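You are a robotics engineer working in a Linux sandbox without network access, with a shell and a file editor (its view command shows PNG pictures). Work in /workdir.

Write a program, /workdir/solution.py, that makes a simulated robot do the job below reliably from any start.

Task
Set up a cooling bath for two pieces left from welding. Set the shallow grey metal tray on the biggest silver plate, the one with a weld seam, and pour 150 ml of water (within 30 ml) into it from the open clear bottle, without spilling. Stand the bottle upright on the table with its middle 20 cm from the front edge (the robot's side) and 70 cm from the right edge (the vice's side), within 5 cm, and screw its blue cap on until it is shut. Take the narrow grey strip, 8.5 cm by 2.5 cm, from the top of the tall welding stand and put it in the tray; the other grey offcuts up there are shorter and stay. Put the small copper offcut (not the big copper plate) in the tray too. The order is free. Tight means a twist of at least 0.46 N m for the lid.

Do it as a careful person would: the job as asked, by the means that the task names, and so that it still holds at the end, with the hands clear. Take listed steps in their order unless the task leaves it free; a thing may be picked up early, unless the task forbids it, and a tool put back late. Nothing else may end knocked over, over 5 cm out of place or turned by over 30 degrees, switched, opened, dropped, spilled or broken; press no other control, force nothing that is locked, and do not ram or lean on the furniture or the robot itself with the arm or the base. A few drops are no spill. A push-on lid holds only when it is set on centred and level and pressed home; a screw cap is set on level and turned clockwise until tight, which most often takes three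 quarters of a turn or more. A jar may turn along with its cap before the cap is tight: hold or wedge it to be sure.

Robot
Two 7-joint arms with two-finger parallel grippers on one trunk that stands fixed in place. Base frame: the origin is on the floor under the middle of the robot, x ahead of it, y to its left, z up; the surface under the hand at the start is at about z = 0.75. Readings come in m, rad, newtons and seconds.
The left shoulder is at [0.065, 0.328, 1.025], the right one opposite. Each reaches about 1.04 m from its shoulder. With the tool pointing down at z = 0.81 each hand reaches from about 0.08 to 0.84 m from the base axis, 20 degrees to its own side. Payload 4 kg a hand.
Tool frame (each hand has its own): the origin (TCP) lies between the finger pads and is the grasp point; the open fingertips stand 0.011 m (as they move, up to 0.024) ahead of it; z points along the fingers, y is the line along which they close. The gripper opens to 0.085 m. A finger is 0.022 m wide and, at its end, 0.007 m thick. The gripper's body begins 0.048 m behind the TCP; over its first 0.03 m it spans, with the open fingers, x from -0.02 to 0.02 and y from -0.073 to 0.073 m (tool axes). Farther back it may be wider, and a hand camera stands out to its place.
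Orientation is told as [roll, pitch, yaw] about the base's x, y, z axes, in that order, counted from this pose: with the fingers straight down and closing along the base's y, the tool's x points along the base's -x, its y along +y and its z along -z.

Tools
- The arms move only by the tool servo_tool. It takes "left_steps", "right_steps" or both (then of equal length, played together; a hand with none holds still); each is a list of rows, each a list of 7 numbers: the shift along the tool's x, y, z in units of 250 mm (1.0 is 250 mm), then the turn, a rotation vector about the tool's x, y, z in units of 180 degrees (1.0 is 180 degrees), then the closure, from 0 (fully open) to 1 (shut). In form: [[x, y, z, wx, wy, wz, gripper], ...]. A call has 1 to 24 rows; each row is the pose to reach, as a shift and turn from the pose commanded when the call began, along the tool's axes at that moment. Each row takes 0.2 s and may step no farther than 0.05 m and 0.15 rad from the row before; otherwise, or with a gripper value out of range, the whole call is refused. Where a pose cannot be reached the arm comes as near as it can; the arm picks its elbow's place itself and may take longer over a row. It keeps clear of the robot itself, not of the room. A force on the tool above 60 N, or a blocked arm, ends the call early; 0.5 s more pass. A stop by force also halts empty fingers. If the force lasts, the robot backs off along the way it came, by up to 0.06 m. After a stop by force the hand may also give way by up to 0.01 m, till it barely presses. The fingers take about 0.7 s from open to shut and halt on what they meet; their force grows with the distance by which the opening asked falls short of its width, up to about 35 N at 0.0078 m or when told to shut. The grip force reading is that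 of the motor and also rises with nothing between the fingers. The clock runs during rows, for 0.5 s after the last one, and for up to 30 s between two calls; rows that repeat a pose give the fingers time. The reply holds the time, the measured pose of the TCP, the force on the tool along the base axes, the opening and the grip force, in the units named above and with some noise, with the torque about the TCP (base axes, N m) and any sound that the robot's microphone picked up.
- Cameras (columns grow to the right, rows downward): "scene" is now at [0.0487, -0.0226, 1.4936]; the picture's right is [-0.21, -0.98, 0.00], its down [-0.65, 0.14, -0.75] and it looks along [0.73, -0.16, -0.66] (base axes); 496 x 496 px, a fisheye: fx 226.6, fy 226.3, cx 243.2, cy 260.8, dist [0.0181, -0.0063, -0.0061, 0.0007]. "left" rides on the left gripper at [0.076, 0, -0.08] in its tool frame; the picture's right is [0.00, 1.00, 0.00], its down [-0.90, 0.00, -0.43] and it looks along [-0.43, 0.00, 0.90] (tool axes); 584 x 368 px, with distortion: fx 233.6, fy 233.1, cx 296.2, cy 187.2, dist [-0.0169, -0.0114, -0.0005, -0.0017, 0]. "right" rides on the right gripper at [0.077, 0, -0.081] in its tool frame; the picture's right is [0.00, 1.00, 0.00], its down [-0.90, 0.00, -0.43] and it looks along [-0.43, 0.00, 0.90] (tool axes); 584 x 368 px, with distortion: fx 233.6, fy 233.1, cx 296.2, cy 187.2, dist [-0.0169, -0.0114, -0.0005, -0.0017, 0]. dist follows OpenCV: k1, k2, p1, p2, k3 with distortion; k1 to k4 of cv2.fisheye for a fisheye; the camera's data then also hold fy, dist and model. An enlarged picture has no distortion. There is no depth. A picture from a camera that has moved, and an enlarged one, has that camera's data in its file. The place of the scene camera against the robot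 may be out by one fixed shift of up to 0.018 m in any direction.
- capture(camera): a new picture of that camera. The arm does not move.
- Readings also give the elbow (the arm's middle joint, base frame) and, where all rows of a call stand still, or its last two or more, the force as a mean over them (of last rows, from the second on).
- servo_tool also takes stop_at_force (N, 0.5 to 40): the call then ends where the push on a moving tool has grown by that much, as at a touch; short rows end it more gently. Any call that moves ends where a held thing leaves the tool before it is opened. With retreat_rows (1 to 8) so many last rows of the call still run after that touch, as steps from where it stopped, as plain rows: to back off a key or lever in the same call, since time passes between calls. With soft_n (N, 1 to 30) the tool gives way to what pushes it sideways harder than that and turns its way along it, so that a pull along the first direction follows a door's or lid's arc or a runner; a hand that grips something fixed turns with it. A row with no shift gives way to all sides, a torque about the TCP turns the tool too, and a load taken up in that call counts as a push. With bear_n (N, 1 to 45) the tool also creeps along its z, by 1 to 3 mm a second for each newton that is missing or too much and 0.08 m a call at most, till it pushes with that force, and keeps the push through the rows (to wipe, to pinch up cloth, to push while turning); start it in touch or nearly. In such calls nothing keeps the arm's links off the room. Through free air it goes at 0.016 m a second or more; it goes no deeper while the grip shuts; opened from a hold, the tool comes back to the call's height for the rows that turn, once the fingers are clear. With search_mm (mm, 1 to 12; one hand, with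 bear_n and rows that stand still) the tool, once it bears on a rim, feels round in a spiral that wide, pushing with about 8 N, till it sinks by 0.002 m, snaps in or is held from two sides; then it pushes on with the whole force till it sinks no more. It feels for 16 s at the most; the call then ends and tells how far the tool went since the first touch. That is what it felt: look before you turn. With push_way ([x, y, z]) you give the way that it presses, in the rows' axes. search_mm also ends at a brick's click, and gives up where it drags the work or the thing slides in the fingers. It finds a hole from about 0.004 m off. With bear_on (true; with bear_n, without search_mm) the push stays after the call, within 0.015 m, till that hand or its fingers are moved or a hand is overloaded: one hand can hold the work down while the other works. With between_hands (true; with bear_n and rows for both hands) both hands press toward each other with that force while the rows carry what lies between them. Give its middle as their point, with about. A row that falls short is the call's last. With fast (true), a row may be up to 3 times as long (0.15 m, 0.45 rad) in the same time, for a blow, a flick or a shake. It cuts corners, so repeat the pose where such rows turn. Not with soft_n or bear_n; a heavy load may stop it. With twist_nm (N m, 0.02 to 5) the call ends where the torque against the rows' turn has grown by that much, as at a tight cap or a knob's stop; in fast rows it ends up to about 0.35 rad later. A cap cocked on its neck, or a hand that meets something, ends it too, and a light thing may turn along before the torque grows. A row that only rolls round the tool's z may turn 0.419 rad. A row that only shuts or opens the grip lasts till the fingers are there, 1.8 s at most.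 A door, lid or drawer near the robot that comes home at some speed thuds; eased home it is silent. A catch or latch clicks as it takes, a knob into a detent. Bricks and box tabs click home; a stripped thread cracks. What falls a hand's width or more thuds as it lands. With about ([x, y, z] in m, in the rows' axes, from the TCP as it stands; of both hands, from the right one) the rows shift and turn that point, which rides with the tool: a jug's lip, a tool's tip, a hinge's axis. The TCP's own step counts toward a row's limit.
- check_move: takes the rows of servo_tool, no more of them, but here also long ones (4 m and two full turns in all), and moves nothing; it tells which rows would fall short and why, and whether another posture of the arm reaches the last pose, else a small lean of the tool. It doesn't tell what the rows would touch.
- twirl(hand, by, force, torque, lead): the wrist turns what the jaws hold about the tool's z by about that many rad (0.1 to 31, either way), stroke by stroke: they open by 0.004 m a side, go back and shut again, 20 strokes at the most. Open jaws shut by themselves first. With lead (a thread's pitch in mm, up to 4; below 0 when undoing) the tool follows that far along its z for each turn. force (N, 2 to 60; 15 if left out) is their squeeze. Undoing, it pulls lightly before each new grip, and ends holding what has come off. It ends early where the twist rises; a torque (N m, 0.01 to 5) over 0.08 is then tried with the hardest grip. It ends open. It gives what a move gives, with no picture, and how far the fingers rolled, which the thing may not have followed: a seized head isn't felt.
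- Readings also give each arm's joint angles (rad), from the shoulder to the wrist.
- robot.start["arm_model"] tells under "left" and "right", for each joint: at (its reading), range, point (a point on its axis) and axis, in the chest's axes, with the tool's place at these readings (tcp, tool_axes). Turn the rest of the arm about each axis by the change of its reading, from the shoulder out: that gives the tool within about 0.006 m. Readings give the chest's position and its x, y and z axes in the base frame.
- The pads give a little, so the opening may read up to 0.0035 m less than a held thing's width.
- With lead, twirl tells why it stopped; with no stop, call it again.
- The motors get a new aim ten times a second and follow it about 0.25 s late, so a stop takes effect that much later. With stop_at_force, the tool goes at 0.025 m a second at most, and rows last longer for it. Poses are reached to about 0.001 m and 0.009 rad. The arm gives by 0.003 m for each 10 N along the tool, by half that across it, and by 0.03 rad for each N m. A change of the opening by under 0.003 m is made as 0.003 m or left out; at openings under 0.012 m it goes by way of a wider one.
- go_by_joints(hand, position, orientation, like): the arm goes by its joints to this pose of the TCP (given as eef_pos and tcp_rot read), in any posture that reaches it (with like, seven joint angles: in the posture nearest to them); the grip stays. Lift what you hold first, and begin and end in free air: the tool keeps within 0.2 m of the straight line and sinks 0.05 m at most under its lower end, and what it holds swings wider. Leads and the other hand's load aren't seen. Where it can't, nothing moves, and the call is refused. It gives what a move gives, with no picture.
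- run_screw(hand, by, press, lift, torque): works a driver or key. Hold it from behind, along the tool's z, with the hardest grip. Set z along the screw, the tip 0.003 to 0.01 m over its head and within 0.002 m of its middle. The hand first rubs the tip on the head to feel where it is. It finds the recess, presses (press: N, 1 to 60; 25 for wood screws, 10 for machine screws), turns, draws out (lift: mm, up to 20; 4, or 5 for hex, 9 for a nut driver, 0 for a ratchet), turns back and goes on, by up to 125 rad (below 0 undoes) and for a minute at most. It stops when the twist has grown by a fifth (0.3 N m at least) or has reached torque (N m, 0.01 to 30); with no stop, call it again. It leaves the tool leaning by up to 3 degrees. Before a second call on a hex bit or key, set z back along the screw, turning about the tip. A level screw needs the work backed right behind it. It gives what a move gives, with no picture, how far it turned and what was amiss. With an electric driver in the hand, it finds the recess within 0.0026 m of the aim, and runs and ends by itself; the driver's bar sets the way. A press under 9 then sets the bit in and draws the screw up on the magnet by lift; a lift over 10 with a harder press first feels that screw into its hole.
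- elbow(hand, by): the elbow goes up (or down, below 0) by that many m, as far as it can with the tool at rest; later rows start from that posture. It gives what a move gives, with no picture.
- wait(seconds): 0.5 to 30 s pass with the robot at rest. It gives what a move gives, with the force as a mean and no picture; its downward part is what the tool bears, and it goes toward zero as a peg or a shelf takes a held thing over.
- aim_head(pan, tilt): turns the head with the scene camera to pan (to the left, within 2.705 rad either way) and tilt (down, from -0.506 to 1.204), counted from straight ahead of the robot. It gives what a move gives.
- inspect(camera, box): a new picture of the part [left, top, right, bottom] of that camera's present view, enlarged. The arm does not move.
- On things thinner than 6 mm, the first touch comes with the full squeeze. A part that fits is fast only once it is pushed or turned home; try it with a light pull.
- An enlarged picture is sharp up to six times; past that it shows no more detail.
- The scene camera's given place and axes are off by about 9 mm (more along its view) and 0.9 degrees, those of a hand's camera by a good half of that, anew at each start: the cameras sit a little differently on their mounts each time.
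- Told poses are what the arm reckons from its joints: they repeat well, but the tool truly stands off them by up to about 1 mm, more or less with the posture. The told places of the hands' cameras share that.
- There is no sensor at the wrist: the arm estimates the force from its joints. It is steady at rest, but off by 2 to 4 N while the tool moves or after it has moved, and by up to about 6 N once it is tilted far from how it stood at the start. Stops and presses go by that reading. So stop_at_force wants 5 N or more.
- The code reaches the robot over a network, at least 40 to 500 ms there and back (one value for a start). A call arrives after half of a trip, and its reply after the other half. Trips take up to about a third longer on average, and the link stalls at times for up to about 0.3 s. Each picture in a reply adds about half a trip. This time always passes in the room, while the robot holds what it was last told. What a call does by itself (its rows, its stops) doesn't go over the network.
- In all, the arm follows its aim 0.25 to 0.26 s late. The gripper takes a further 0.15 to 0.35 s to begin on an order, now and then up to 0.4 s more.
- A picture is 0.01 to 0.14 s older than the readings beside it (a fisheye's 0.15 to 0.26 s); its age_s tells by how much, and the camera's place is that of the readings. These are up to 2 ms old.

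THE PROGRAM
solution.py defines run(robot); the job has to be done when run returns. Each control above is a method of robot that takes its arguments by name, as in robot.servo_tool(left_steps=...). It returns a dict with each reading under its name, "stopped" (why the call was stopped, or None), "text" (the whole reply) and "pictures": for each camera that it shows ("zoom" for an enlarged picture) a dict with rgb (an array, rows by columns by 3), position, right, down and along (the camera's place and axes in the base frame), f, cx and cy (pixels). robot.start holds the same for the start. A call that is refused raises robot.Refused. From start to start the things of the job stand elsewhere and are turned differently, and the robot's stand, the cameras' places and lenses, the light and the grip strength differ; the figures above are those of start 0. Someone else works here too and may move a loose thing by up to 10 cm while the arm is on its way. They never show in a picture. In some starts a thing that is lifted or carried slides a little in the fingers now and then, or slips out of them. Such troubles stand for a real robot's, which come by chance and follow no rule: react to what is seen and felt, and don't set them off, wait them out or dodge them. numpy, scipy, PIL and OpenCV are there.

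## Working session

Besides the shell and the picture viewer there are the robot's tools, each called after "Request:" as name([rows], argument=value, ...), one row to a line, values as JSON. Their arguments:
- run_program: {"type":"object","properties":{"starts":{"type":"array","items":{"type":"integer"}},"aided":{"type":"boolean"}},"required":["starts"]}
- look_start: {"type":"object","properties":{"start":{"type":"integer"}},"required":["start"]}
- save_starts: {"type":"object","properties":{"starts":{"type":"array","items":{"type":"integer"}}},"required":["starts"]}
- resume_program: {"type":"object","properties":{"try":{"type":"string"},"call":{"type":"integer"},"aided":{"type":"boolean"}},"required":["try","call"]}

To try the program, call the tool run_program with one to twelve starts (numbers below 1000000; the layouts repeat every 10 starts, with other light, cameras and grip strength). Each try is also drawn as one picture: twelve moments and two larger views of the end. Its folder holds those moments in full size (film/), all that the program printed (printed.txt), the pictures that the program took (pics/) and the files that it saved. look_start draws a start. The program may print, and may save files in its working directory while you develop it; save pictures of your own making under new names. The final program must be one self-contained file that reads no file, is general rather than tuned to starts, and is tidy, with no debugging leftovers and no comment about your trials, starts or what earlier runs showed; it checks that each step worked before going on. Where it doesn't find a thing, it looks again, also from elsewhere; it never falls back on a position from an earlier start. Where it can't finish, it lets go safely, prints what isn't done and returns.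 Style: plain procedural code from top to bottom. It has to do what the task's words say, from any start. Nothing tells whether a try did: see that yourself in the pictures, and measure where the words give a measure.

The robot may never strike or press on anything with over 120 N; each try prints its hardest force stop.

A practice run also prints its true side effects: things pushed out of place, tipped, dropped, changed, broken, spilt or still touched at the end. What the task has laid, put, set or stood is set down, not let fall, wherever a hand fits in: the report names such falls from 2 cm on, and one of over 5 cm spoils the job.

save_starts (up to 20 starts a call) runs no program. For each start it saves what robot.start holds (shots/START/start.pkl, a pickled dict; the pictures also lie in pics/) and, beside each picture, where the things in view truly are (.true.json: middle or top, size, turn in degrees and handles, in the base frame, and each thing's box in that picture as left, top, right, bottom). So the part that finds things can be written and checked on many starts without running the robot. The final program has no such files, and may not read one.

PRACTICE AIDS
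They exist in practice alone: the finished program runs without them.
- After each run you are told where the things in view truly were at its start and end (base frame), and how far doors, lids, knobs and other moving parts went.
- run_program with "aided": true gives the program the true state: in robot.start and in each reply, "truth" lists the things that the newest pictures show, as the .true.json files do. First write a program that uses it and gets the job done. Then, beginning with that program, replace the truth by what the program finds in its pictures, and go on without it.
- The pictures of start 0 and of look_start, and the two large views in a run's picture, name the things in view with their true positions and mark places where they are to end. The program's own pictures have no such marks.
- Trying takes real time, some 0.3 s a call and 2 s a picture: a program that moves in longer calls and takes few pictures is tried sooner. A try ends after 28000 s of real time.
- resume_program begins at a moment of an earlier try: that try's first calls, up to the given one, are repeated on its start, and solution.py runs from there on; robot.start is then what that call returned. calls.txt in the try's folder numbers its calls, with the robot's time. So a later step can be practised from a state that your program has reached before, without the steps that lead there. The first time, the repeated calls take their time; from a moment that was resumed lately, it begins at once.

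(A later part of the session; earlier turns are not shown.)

```bash
cd /workdir && sed -n 1290,1700p solution.py
```

```text
    return pinch_way(tray[:3] + wall_reach(wall) * heading(tray[3] + wall) + 0.009 * UP, yaw, 0, TRAY_WALL)


def tray_move(hand, bed):
    """The best way to take the tray by a wall and set it on the bed, as (hand, wall, grip, set-down way), or None."""
    tray, ignore, options = world['tray'], ('tray', 'plate', *filter(in_tray, PIECES), 'arm'), []
    for wall in (90, 270, 0, 180):
        for yaw in yaws_for(hand, tray[3] + wall + 90):
            grip = wall_way(tray, wall, yaw)
            gap = approach_gap(hand, grip, 0.025, ignore)
            load = in_tool_frame(thing_balls('tray', tray), grip[:3], tool_axes(grip))
            for end_yaw in yaws_for(hand, bed[3] + wall + 90):
                end = wall_way(np.r_[bed[:3], tray[3] + end_yaw - yaw], wall, end_yaw)
                end_gap = min(approach_gap(hand, end, 0.02, ignore), clearance(hand, end, load, ignore + ('tools', 'back', 'coupons'))[0])
                if min(gap, end_gap) > 0:
                    merit = min(gap, 0.03) + min(end_gap, 0.03) - 0.0001 * abs(end_yaw - yaw) - 0.015 * (wall % 180 == 0)
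                    options.append((merit, wall, grip, end, load))
    best, best_cost = None, np.inf
    for merit, wall, grip, end, load in sorted(options, key=lambda option: -option[0])[:4]:
        balls = np.vstack([hand_balls(TRAY_WALL), load])
        cost = plan_route(hand, raised(grip, 0.035), raised(end, 0.03), [TABLE], balls, ignore)[1] - 20 * merit
        if cost < best_cost:
            best, best_cost = (hand, wall, grip, end), cost
    return best


def next_tray_move():
    """A move onto the plate with the right hand, or one with the left hand that brings a far tray within its reach."""
    move = None
    for aside in (0.0, 0.012, -0.012):
        move = move or tray_move('right', world['plate'] + [0, aside, SIZE['plate'][2], 0])
    for from_front, from_right in ((0.17, 1.04), (0.26, 0.98), (0.12, 0.95)):
        if move is None and apart(world['tray'], SHOULDER['right']) > 0.66:
            move = tray_move('left', np.r_[on_table(from_front, from_right), world['tray'][3]])
    return move


def tray_on_plate():
    return apart(world['tray'], world['plate']) < 0.02


def set_tray_down(hand, wall, end):
    """Carries the gripped tray low over the table and sets it down at the way end, unless it is lost on the way."""
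    width, grip, ignore = opening(hand), present_way(hand), ('tray', 'plate', *filter(in_tray, PIECES))
    glide(hand, raised(grip, 0.035), step=0.01, ease=2)
    moved_meanwhile('bottle')
    if carry(hand, raised(end, 0.03), [TABLE], width, ignore, step=0.015):
        glide(hand, raised(end, 0.016), step=0.01)
        touch_down(hand, end)
    here = present_way(hand)
    yaw = world['tray'][3] + here[3] - grip[3]
    middle = here[:3] - wall_reach(wall) * heading(yaw + wall)
    shift_tray(np.r_[middle[:2], level_under('tray', middle), yaw])
    withdraw(hand, 0.02)


def move_tray():
    """Sets the tray, with what lies in it, on the welded plate."""
    locate('bottle', 'tray', 'plate')
    for _ in range(12):
        if tray_on_plate():
            return
        moved_meanwhile('bottle')
        moved_meanwhile('plate')
        move = next_tray_move()
        if move is None:
            if not make_room(next_tray_move):
                raise RuntimeError('there is no room for the hand')
            continue
        hand, wall, grip, end = move
        park(other_hand(hand))
        set_grip(hand, 0.025)
        travel(hand, viewpoint(grip), ignore=('tray',))
        yaw = grip[3] - world['tray'][3]
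        if not look_closely(hand, 'tray'):
            continue
        grip = wall_way(world['tray'], wall, world['tray'][3] + yaw)
        glide(hand, raised(grip, 0.03))
        if glide(hand, grip, step=0.005, stop_at_force=8) or not 0.001 < set_grip(hand, 0) < 0.007:
            withdraw(hand, 0.025)
            continue
        take_hold(hand, 'tray')
        set_tray_down(hand, wall, end)
        look_closely(hand, 'tray')
        if tray_on_plate():
            park(hand)
            moved_meanwhile('plate')
    raise RuntimeError('it could not be gripped and carried')


# ---------------------------------------------------------------- holding the bottle

def grip_height():
    """How far the bottle's foot is below the point between the left hand's pads."""
    return RING_HEIGHT - state['neck'][2]


def grip_frame():
    """The point between the left hand's pads, and the axes ahead, left and up that ride with that hand."""
    position, axes = pose('left')
    axes = axes @ tool_axes(np.array([0, 0, 0, 0, GRIP_LEAN])).T
    return position + 0.002 * axes[:, 0], axes


def held_bottle():
    """The foot and the axis of the bottle in the left hand. Its body stays between the pads when its neck swings."""
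    pivot, axes = grip_frame()
    return pivot + axes @ np.r_[state['neck at first'][0], state['neck'][1], -grip_height()], axes[:, 2]


def bottle_way(place, yaw):
    """The way at which the left hand, coming from the side, has the bottle upright at the place."""
    return np.r_[place[:3] + grip_height() * UP - (0.002 + state['neck at first'][0]) * heading(yaw), yaw, GRIP_LEAN]


def drawn_back(way, by):
    return way - np.r_[by * heading(way[3]), 0, 0]


def side_heading(place):
    """The heading from which the left hand best gets at a bottle that stands at the place, or None."""
    best, best_merit = None, -np.inf
    for yaw in range(-145, -30, 5):
        way = np.r_[place[:3] + CAPPING_GRIP * UP, yaw, GRIP_LEAN]
        back = drawn_back(way, 0.085)
        ways = spaced([raised(back, 0.2), back, way], 0.02, 10)
        gap = clearance('left', ways, hand_balls(FULL_OPENING), ('bottle', 'arm')).min()
        merit = min(gap, 0.04) - 0.0002 * abs(yaw + 95)
        if gap > 0 and merit > best_merit:
            best, best_merit = float(yaw), merit
    return best


def watch_bottle():
    """Tells from the ring on its neck how the bottle has slid between the fingers.

    The fingers keep the bottle centred, so a ring that seems to have moved sideways
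    has one end misread, and its distance is not trusted.
    """
    if not still_holds('left', 2 * BOTTLE_RADIUS):
        let_go('left', FULL_OPENING)
        raise RuntimeError('the bottle slipped out of the hand')
    pivot, axes = grip_frame()
    ring, fit = fit_round('ring', [look('left')], pivot + axes @ state['neck'], axes, (0.012, 0.004, 0.028))
    if fit > LEAST_FIT['ring'] and not state['capped']:
        ahead, aside, up = (ring - pivot) @ axes
        state['neck aside'].append(aside if abs(aside) < 0.0025 else 0.0)
        centred = np.median(state['neck aside'])
        state['neck'] = np.array([ahead if abs(aside - centred) < 0.001 else state['neck'][0], centred, up])
    (foot, axis), balls = held_bottle(), thing_balls('bottle', np.zeros(4))
    state['load']['left'] = in_tool_frame(np.c_[foot + np.outer(balls[:, 2], axis), balls[:, 3]], *pose('left'))


def has_slid():
    """Whether the bottle has moved between the fingers since they shut on it."""
    return bool(np.any(np.abs(state['neck'] - state['neck at first']) > [0.004, 1, 0.003]))


def shut_on_bottle(yaw, height):
    """Brings the open left fingers round the standing bottle at this height and shuts them. Tells whether they hold it."""
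    state['neck'] = state['neck at first'] = (RING_HEIGHT - height) * UP
    if glide('left', bottle_way(world['bottle'], yaw), step=0.004) or not 0.072 < set_grip('left', 0) < 0.083:
        set_grip('left', FULL_OPENING)
        return False
    take_hold('left', 'bottle')
    if height == POURING_GRIP:
        watch_bottle()
    state['neck at first'] = state['neck']
    return True


def close_in(way):
    """Moves the open left hand up to the bottle step by step. Tells whether the bottle stayed where it was."""
    for back, step in ((0.065, 0.02), (0.045, 0.008), (0.025, 0.004)):
        if glide('left', drawn_back(way, back), step=step) or moved_meanwhile('bottle'):
            return False
    return True


def take_bottle(height):
    """Grips the standing bottle from the side with the left hand, this high over its foot."""
    locate('bottle')
    park('right')
    let_go('left', FULL_OPENING)
    state['neck'] = state['neck at first'] = (RING_HEIGHT - height) * UP
    for _ in range(8):
        turn_level()
        moved_meanwhile('bottle')
        yaw = side_heading(world['bottle'])
        if yaw is None:
            break
        travel('left', raised(drawn_back(bottle_way(world['bottle'], yaw), 0.085), 0.07))
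        neck = world['bottle'][:3] + RING_HEIGHT * UP
        spot = find('bottle', [zoom('scene', neck, 0.15)], near=world['bottle'])
        if spot is None:
            spot = find('bottle', [look('left'), zoom('left', neck, 0.035)], near=world['bottle'])
        if spot is None:
            search('bottle')
        elif not note('bottle', spot):
            way = bottle_way(spot, yaw)
            if close_in(way) and shut_on_bottle(yaw, height):
                return
            glide('left', drawn_back(way, 0.085), step=0.01)
    raise RuntimeError('the bottle could not be gripped')


def move_bottle(place, yaw):
    """Carries the upright bottle to above the place, low over the table and in short legs, watching it in the hand."""
    for _ in range(30):
        lift_elbow('left', 0.02)
        here, goal = present_way('left'), raised(bottle_way(place, yaw), CARRY_GAP)
        if goal[2] - here[2] > 0.004:
            glide('left', np.r_[here[:2], goal[2], here[3], goal[4]], step=0.006, ease=2)
        elif np.linalg.norm((here - goal)[:3]) > 0.005 or abs(here[3] - yaw) > 2:
            ways = loaded_route('left', goal, [TABLE, goal[2] + 0.035], ('bottle', 'plate'))
            glide('left', *spaced([here, *ways], 0.012, 5.0)[:12], step=0.012, turn=5.0, ease=3)
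        else:
            return
        watch_bottle()
    raise RuntimeError('the bottle could not be carried')


def stand_bottle(place):
    """Stands the bottle that the left hand has at the place, and keeps hold of it."""
    yaw = side_heading(place)
    move_bottle(place, yaw)
    way = bottle_way(place, yaw)
    if touch_down('left', way) is None and touch_down('left', raised(way, -0.015)) is None:
        raise RuntimeError('the bottle did not come to stand')
    world['bottle'] = np.r_[held_bottle()[0][:2], TABLE, 0]


def see_bottle_stand():
    """Looks from the head at the bottle that has just been let go. Tells whether it stands about where it was put."""
    spot = find('bottle', [zoom('scene', world['bottle'][:3] + RING_HEIGHT * UP, 0.15)], near=world['bottle'])
    return spot is not None and not note('bottle', spot)


def grip_anew(height):
    """Lets the bottle that the left hand has just stood settle upright, and grips it again at this height."""
    let_go('left', FULL_OPENING)
    call('wait', seconds=1.0)
    if not see_bottle_stand() or not shut_on_bottle(present_way('left')[3], height):
        leave_bottle()
        take_bottle(height)


def leave_bottle():
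    let_go('left', FULL_OPENING)
    glide('left', drawn_back(present_way('left'), 0.075), step=0.008, ease=2)
    park('left')


def free_place(goal, room, from_cap=0.0):
    """The place nearest to the goal where the left hand can stand the bottle with this room round it, this far from the cap."""
    for place in sorted(level_sheet(goal, (0.16, 0.3), 0.01).reshape(-1, 3), key=lambda place: apart(place, goal)):
        if room_at(place, ('bottle',)) > BOTTLE_RADIUS + room and (not from_cap or apart(place, world['cap']) > from_cap):
            if side_heading(place) is not None:
                return place
    raise RuntimeError('there is no room for the bottle')


def make_room(plan, *arguments):
    """Stands the bottle at the roomiest place with which the function plan finds a way. Tells whether there is one."""
    stands = world.pop('bottle')
    places = [place for place in level_sheet(on_table(0.2, 0.85), (0.12, 0.3), 0.04).reshape(-1, 3) if room_at(place) > 0.07]
    tried, chosen = [stands], None
    for place in sorted(places, key=room_at, reverse=True) if plan(*arguments) else []:
        if chosen is None and min(apart(place, other) for other in tried) > 0.07 and side_heading(place) is not None:
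            tried.append(place)
            world['bottle'] = np.r_[place, 0]
            chosen = place if plan(*arguments) else None
    world['bottle'] = stands
    if chosen is not None:
        take_bottle(POURING_GRIP)
        stand_bottle(chosen)
        leave_bottle()
    return chosen is not None


# ---------------------------------------------------------------- pouring

def pouring_place(yaw, tilt):
    """The place under the grip at which the bottle, tipped to the hand's left, ends with its mouth over the tray."""
    reach = BOTTLE_HEIGHT - grip_height() + 0.02 + 0.04 * max(1 - tilt / 55, 0)
    return np.r_[(world['tray'][:3] - reach * heading(yaw + 90))[:2], TABLE]


def pouring_heading():
    """The left hand's heading for pouring, and None if there is no room."""
    best, best_merit = None, -np.inf
    for yaw in range(-130, -35, 5):
        ways = np.array([raised(bottle_way(pouring_place(yaw, tilt), yaw), CARRY_GAP) for tilt in (0, 20)])
        gap = clearance('left', ways[0], loaded_balls('left'), ('bottle', 'plate', 'arm'))[0]
        gap = min(gap, clearance('left', ways[1], loaded_balls('left'), ('bottle', 'plate', 'arm', 'tray'))[0])
        merit = min(gap, 0.03) - 0.0002 * abs(yaw + 80)
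        if gap > 0 and merit > best_merit:
            best, best_merit = float(yaw), merit
    return best


def tipped(yaw, tilt):
    """The left hand's position and axes that tip the bottle by this angle towards the tray."""
    way, angle = bottle_way(pouring_place(yaw, tilt), yaw), np.radians(tilt)
    height = max(CARRY_GAP + grip_height() * np.cos(angle) + BOTTLE_RADIUS * np.sin(angle), 0.11)
    return np.r_[way[:2], TABLE + height], Rotation.from_rotvec(-angle * heading(yaw)).as_matrix() @ tool_axes(way)


def tip_bottle(end, rate):
    """Tips the bottle from its present tilt to another by rate degrees a row, after easing onto the planned path."""
    yaw, axis = state['pouring heading'], held_bottle()[1]
    start = np.degrees(np.arctan2(axis @ heading(yaw + 90), axis[2]))
    (here, _), (planned, axes) = pose('left'), tipped(yaw, start)
    easing = np.linspace(here, planned, 1 + int(np.linalg.norm(planned - here) / 0.004))[1:]
    tilts = spaced([[0, 0, 0, start, 0], [0, 0, 0, end, 0]], 1, rate, ease=2)[:, 3]
    stopped = follow('left', [(position, axes) for position in easing] + [tipped(yaw, tilt) for tilt in tilts])
    if stopped:
        raise RuntimeError('tipping the bottle was stopped: ' + stopped)


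def bring_bottle_to_tray():
    """Holds the bottle upright beside the tray, with a new grip if it has slid in the old one."""
    if state['held']['left'] != 'bottle':
        take_bottle(POURING_GRIP)
    regripped = False
    for _ in range(6):
        yaw = state['pouring heading'] = pouring_heading()
        if yaw is None or not tray_on_plate():
            break
        move_bottle(pouring_place(yaw, 0), yaw)
        if has_slid() and not regripped:
            stand_bottle(free_place(pouring_place(yaw, 0), 0.015))
            grip_anew(POURING_GRIP)
            regripped = True
        elif not moved_meanwhile('tray'):
            return
    raise RuntimeError('there is no way to pour into the tray on the plate')


def read_level():
    """The water's height in the held bottle, or None: the one line on its far wall that stays level at several small tilts."""
    levels, lines = np.arange(0.03, 0.128, 0.0004), []
    for tilt in (0, 15, 30, 22, 8, 27):
        tip_bottle(tilt, 2.5)
        call('wait', seconds=2.0)
        watch_bottle()
        foot, axis = held_bottle()
        view = zoom('left', foot + 0.08 * axis + BOTTLE_BORE * heading(state['pouring heading']), 0.055)
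        line = ndimage.maximum_filter1d(water_line(view, foot, axis, levels), 7)
        lines.append(np.log(ndimage.gaussian_filter1d(line, 2) + 0.001))
        score = np.exp(np.mean(lines[-3:], axis=0))
        if len(lines) >= 3 and score.max() > 0.42:
            return levels[score.argmax()]
    return None


def water_level():
    """Brings the bottle to the tray and reads its level, anew if the bottle has slid meanwhile."""
    for tries in range(4):
        bring_bottle_to_tray()
        level = read_level()
        if level is not None and (tries >= 2 or not has_slid()):
            return level
        tip_bottle(0, 3.0)
    raise RuntimeError('the water in the bottle is not to be seen')


def pour():
    """Pours into the tray in stages, and reads from the level in the bottle how much has gone."""
    if not tray_on_plate():
        raise RuntimeError('the tray is not on the plate')
    kept = LEVEL_KEPT
    tilt = level = None
    for _ in range(6):
        before, level = level, water_level()
        full = state.setdefault('full level', level)
        poured = (full - level) * ML_PER_METRE
        if poured > WATER_ML - 16:
            tip_bottle(0, 3.0)
            return
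        if tilt is not None:
            shown = level + (tilt - 90) * LEVEL_PER_DEGREE
            kept = shown - LEVEL_DRAINED if before - level > 0.003 else max(shown, kept + 0.003)
        aim = WATER_ML - 45 * (poured < 60)
        tilt = 90 + (kept - (full - aim / ML_PER_METRE)) / LEVEL_PER_DEGREE
        if not 75 < tilt < 100:
            break
        tip_bottle(60, 3.0)
        watch_bottle()
        tip_bottle(tilt, 0.6)
        call('wait', seconds=7.0)
        tip_bottle(0, 3.0)
    raise RuntimeError('too little water came out')


# ---------------------------------------------------------------- the cap

def cap_way(spot, yaw):
    return pinch_way(spot[:3] + 0.003 * UP, yaw, 0, SIZE['cap'][0])


def cap_heading(*ignore):
    """The right hand's best heading for pinching the cap, or None."""
    best, best_merit = None, -np.inf
    for yaw in range(-120, 166, 15):
        gap = approach_gap('right', cap_way(world['cap'], yaw), 0.055, ('cap', 'plate', 'tools', *ignore))
        merit = min(gap, 0.025) - 0.0001 * abs(yaw - 30)
        if gap > 0 and merit > best_merit:
            best, best_merit = float(yaw), merit
    return best
```

```bash
cd /workdir && sed -n 1700,1880p solution.py
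```

```text
def locate_neck():
    """The middle of the ring on the standing bottle, from two opposite sides, which also shows the hand camera's error."""
    ring, found = world['bottle'][:3] + RING_HEIGHT * UP, []
    for yaw in (140.0, -40.0):
        travel('right', viewpoint(cap_way(ring - SIZE['cap'][2] / 2 * UP, yaw)))
        view = zoom('right', ring, 0.045)
        place, fit = fit_round('ring', [view], ring)
        if fit < LEAST_FIT['ring']:
            raise RuntimeError("the bottle's neck is not to be seen")
        found.append(place)
    state['mount fix']['right'][:3] -= (found[1] - found[0]) / 2 @ view['axes']
    return np.mean(found, axis=0)


def stand_for_capping(from_cap):
    """Stands the bottle as near to its place as leaves room at the cap, holds it low and returns its ring's middle."""
    if state['held']['left'] != 'bottle':
        take_bottle(POURING_GRIP)
    elif grip_height() < POURING_GRIP - 0.01:
        park('right')
        grip_anew(POURING_GRIP)
    stand_bottle(free_place(on_table(*BOTTLE_FROM_CORNER), 0.015, from_cap))
    grip_anew(CAPPING_GRIP)
    return locate_neck()


def fetch_cap(yaw):
    """Pinches the cap with the right hand and lifts it. Tells whether the hand has it."""
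    width = SIZE['cap'][0]
    set_grip('right', 0.055)
    travel('right', viewpoint(cap_way(world['cap'], yaw)), ignore=('cap',))
    if not look_closely('right', 'cap'):
        return False
    way = cap_way(world['cap'], yaw)
    glide('right', raised(way, 0.025))
    if glide('right', way, step=0.005, stop_at_force=8) or not width - 0.003 < set_grip('right', 0) < width + 0.002:
        withdraw('right', 0.055)
        return False
    take_hold('right', 'cap')
    glide('right', raised(way, 0.03), step=0.01, ease=2)
    return True


def seat_cap(ring):
    """Sets the cap that the right hand holds on the neck and starts it on the thread. Tells whether it got there."""
    width, way = SIZE['cap'][0], cap_way(np.r_[ring[:2], TABLE + CAP_SEAT], -10.0)
    if not carry('right', raised(way, 0.04), [way[2] + 0.04], width, ('cap', 'tools')):
        return False
    glide('right', raised(way, 0.022), step=0.008)
    above = touch_down('right', way)
    if not still_holds('right', width):
        return False
    if above is not None and above > 0.003:
        call('servo_tool', right_steps=[[0, 0, 0, 0, 0, 0, 1.0]] * 2, bear_n=8, search_mm=5)
        if pose('right')[0][2] > way[2] + 0.003:
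            set_grip('right', width + 0.012)
            glide('right', way, step=0.004, stop_at_force=8)
            set_grip('right', 0)
    call('servo_tool', right_steps=[[0, 0, 0, 0, 0, 0, 1.0]] * 4, bear_n=6)
    call('servo_tool', right_steps=[[0, 0, 0, 0, 0, 0.04 * row, 1.0] for row in range(1, 7)], bear_n=6, twist_nm=CAP_TORQUE)
    return still_holds('right', width)


def tighten_cap():
    """Turns the seated cap. Tells whether it ran down the thread and then became tight; if not, takes it off again."""
    rolled = 0.0
    for _ in range(2):
        reply = call('twirl', hand='right', by=10, force=25, torque=CAP_TORQUE, lead=3)
        rolled += reply['fingers rolled']
        if reply['stopped']:
            break
    if 'torque' in (reply['stopped'] or '') and rolled > 1.5:
        return True
    if 0 < rolled < 10:
        call('twirl', hand='right', by=-rolled - 3, force=25, lead=-3)
    set_grip('right', 0)
    glide('right', raised(present_way('right'), 0.04), step=0.005, stop_at_force=15)
    return False


def screw_cap_on():
    """Screws the cap on with the right hand while the left hand holds the standing bottle."""
    if state['capped']:
        return
    locate('cap')
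    moved_meanwhile('cap')
    from_cap = 0.115
    ring = stand_for_capping(from_cap)
    for _ in range(6):
        if state['held']['right'] is None:
            if cap_heading('bottle', 'arm') is None:
                raise RuntimeError('there is no room for the hand at the cap')
            yaw = cap_heading()
            if yaw is None:
                from_cap = max(from_cap, apart(world['cap'], world['bottle'])) + 0.03
                ring = stand_for_capping(from_cap)
                continue
            if not fetch_cap(yaw):
                continue
        if seat_cap(ring) and tighten_cap():
            state['capped'] = True
            del world['cap']
            withdraw('right', 0.06)
            park('right')
            return
        if not still_holds('right', SIZE['cap'][0]):
            find_dropped('right', 'cap')
    raise RuntimeError('it could not be set on the neck')


def place_bottle():
    """Leaves the bottle standing at its place."""
    goal = on_table(*BOTTLE_FROM_CORNER)
    for _ in range(3):
        locate('bottle')
        if apart(world['bottle'], goal) > 0.025:
            if state['held']['left'] != 'bottle':
                take_bottle(POURING_GRIP)
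            stand_bottle(free_place(goal, 0.006))
        if state['held']['left']:
            leave_bottle()
        if not see_bottle_stand():
            search('bottle')
        if apart(world['bottle'], goal) < 0.045:
            return
    raise RuntimeError('there is no room at its place')


# ---------------------------------------------------------------- the job

def set_down_anywhere(hand):
    """Sets what the hand holds down on whatever is below it; the bottle goes upright to the nearest free place."""
    name = state['held'][hand]
    if name == 'bottle':
        if abs(pose(hand)[1][2, 1]) > 0.05:
            tip_bottle(0, 3.0)
        if held_bottle()[0][2] > TABLE + 0.005:
            stand_bottle(free_place(np.r_[pose(hand)[0][:2], TABLE], 0.01))
        leave_bottle()
    else:
        here = present_way(hand)
        glide(hand, np.r_[here[:2], TABLE, here[3:]], step=0.005, stop_at_force=7)
        withdraw(hand, opening(hand) + 0.012)
        world.pop(name, None)


def let_go_safely():
    """Empties both hands and takes them clear, as far as that can be done."""
    for hand in ('right', 'left') if 'table' in world else ():
        try:
            if state['held'][hand]:
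                set_down_anywhere(hand)
            park(hand)
        except Exception as trouble:
            print('The %s hand could not be taken clear: %s.' % (hand, trouble))


def work_through(*steps):
    """Goes through the steps, which skip what is done already, up to three times. Prints what stays undone."""
    for _ in range(3):
        undone = []
        for aim, step, *arguments in steps:
            try:
                step(*arguments)
            except Exception as trouble:
                undone.append('Not done: %s (%s).' % (aim, trouble))
                let_go_safely()
        if not undone:
            return True
    print('\n'.join(undone))
    return False


def run(robot):
    world.clear()
    state.clear()
    state.update({'robot': robot, 'now': dict(robot.start), 'closure': {hand: 0.0 for hand in HANDS},
                  'held': {hand: None for hand in HANDS}, 'load': {hand: np.zeros((0, 4)) for hand in HANDS},
                  'plain view': {}, 'mount fix': {camera: np.zeros(6) for camera in (*HANDS, 'scene')},
```

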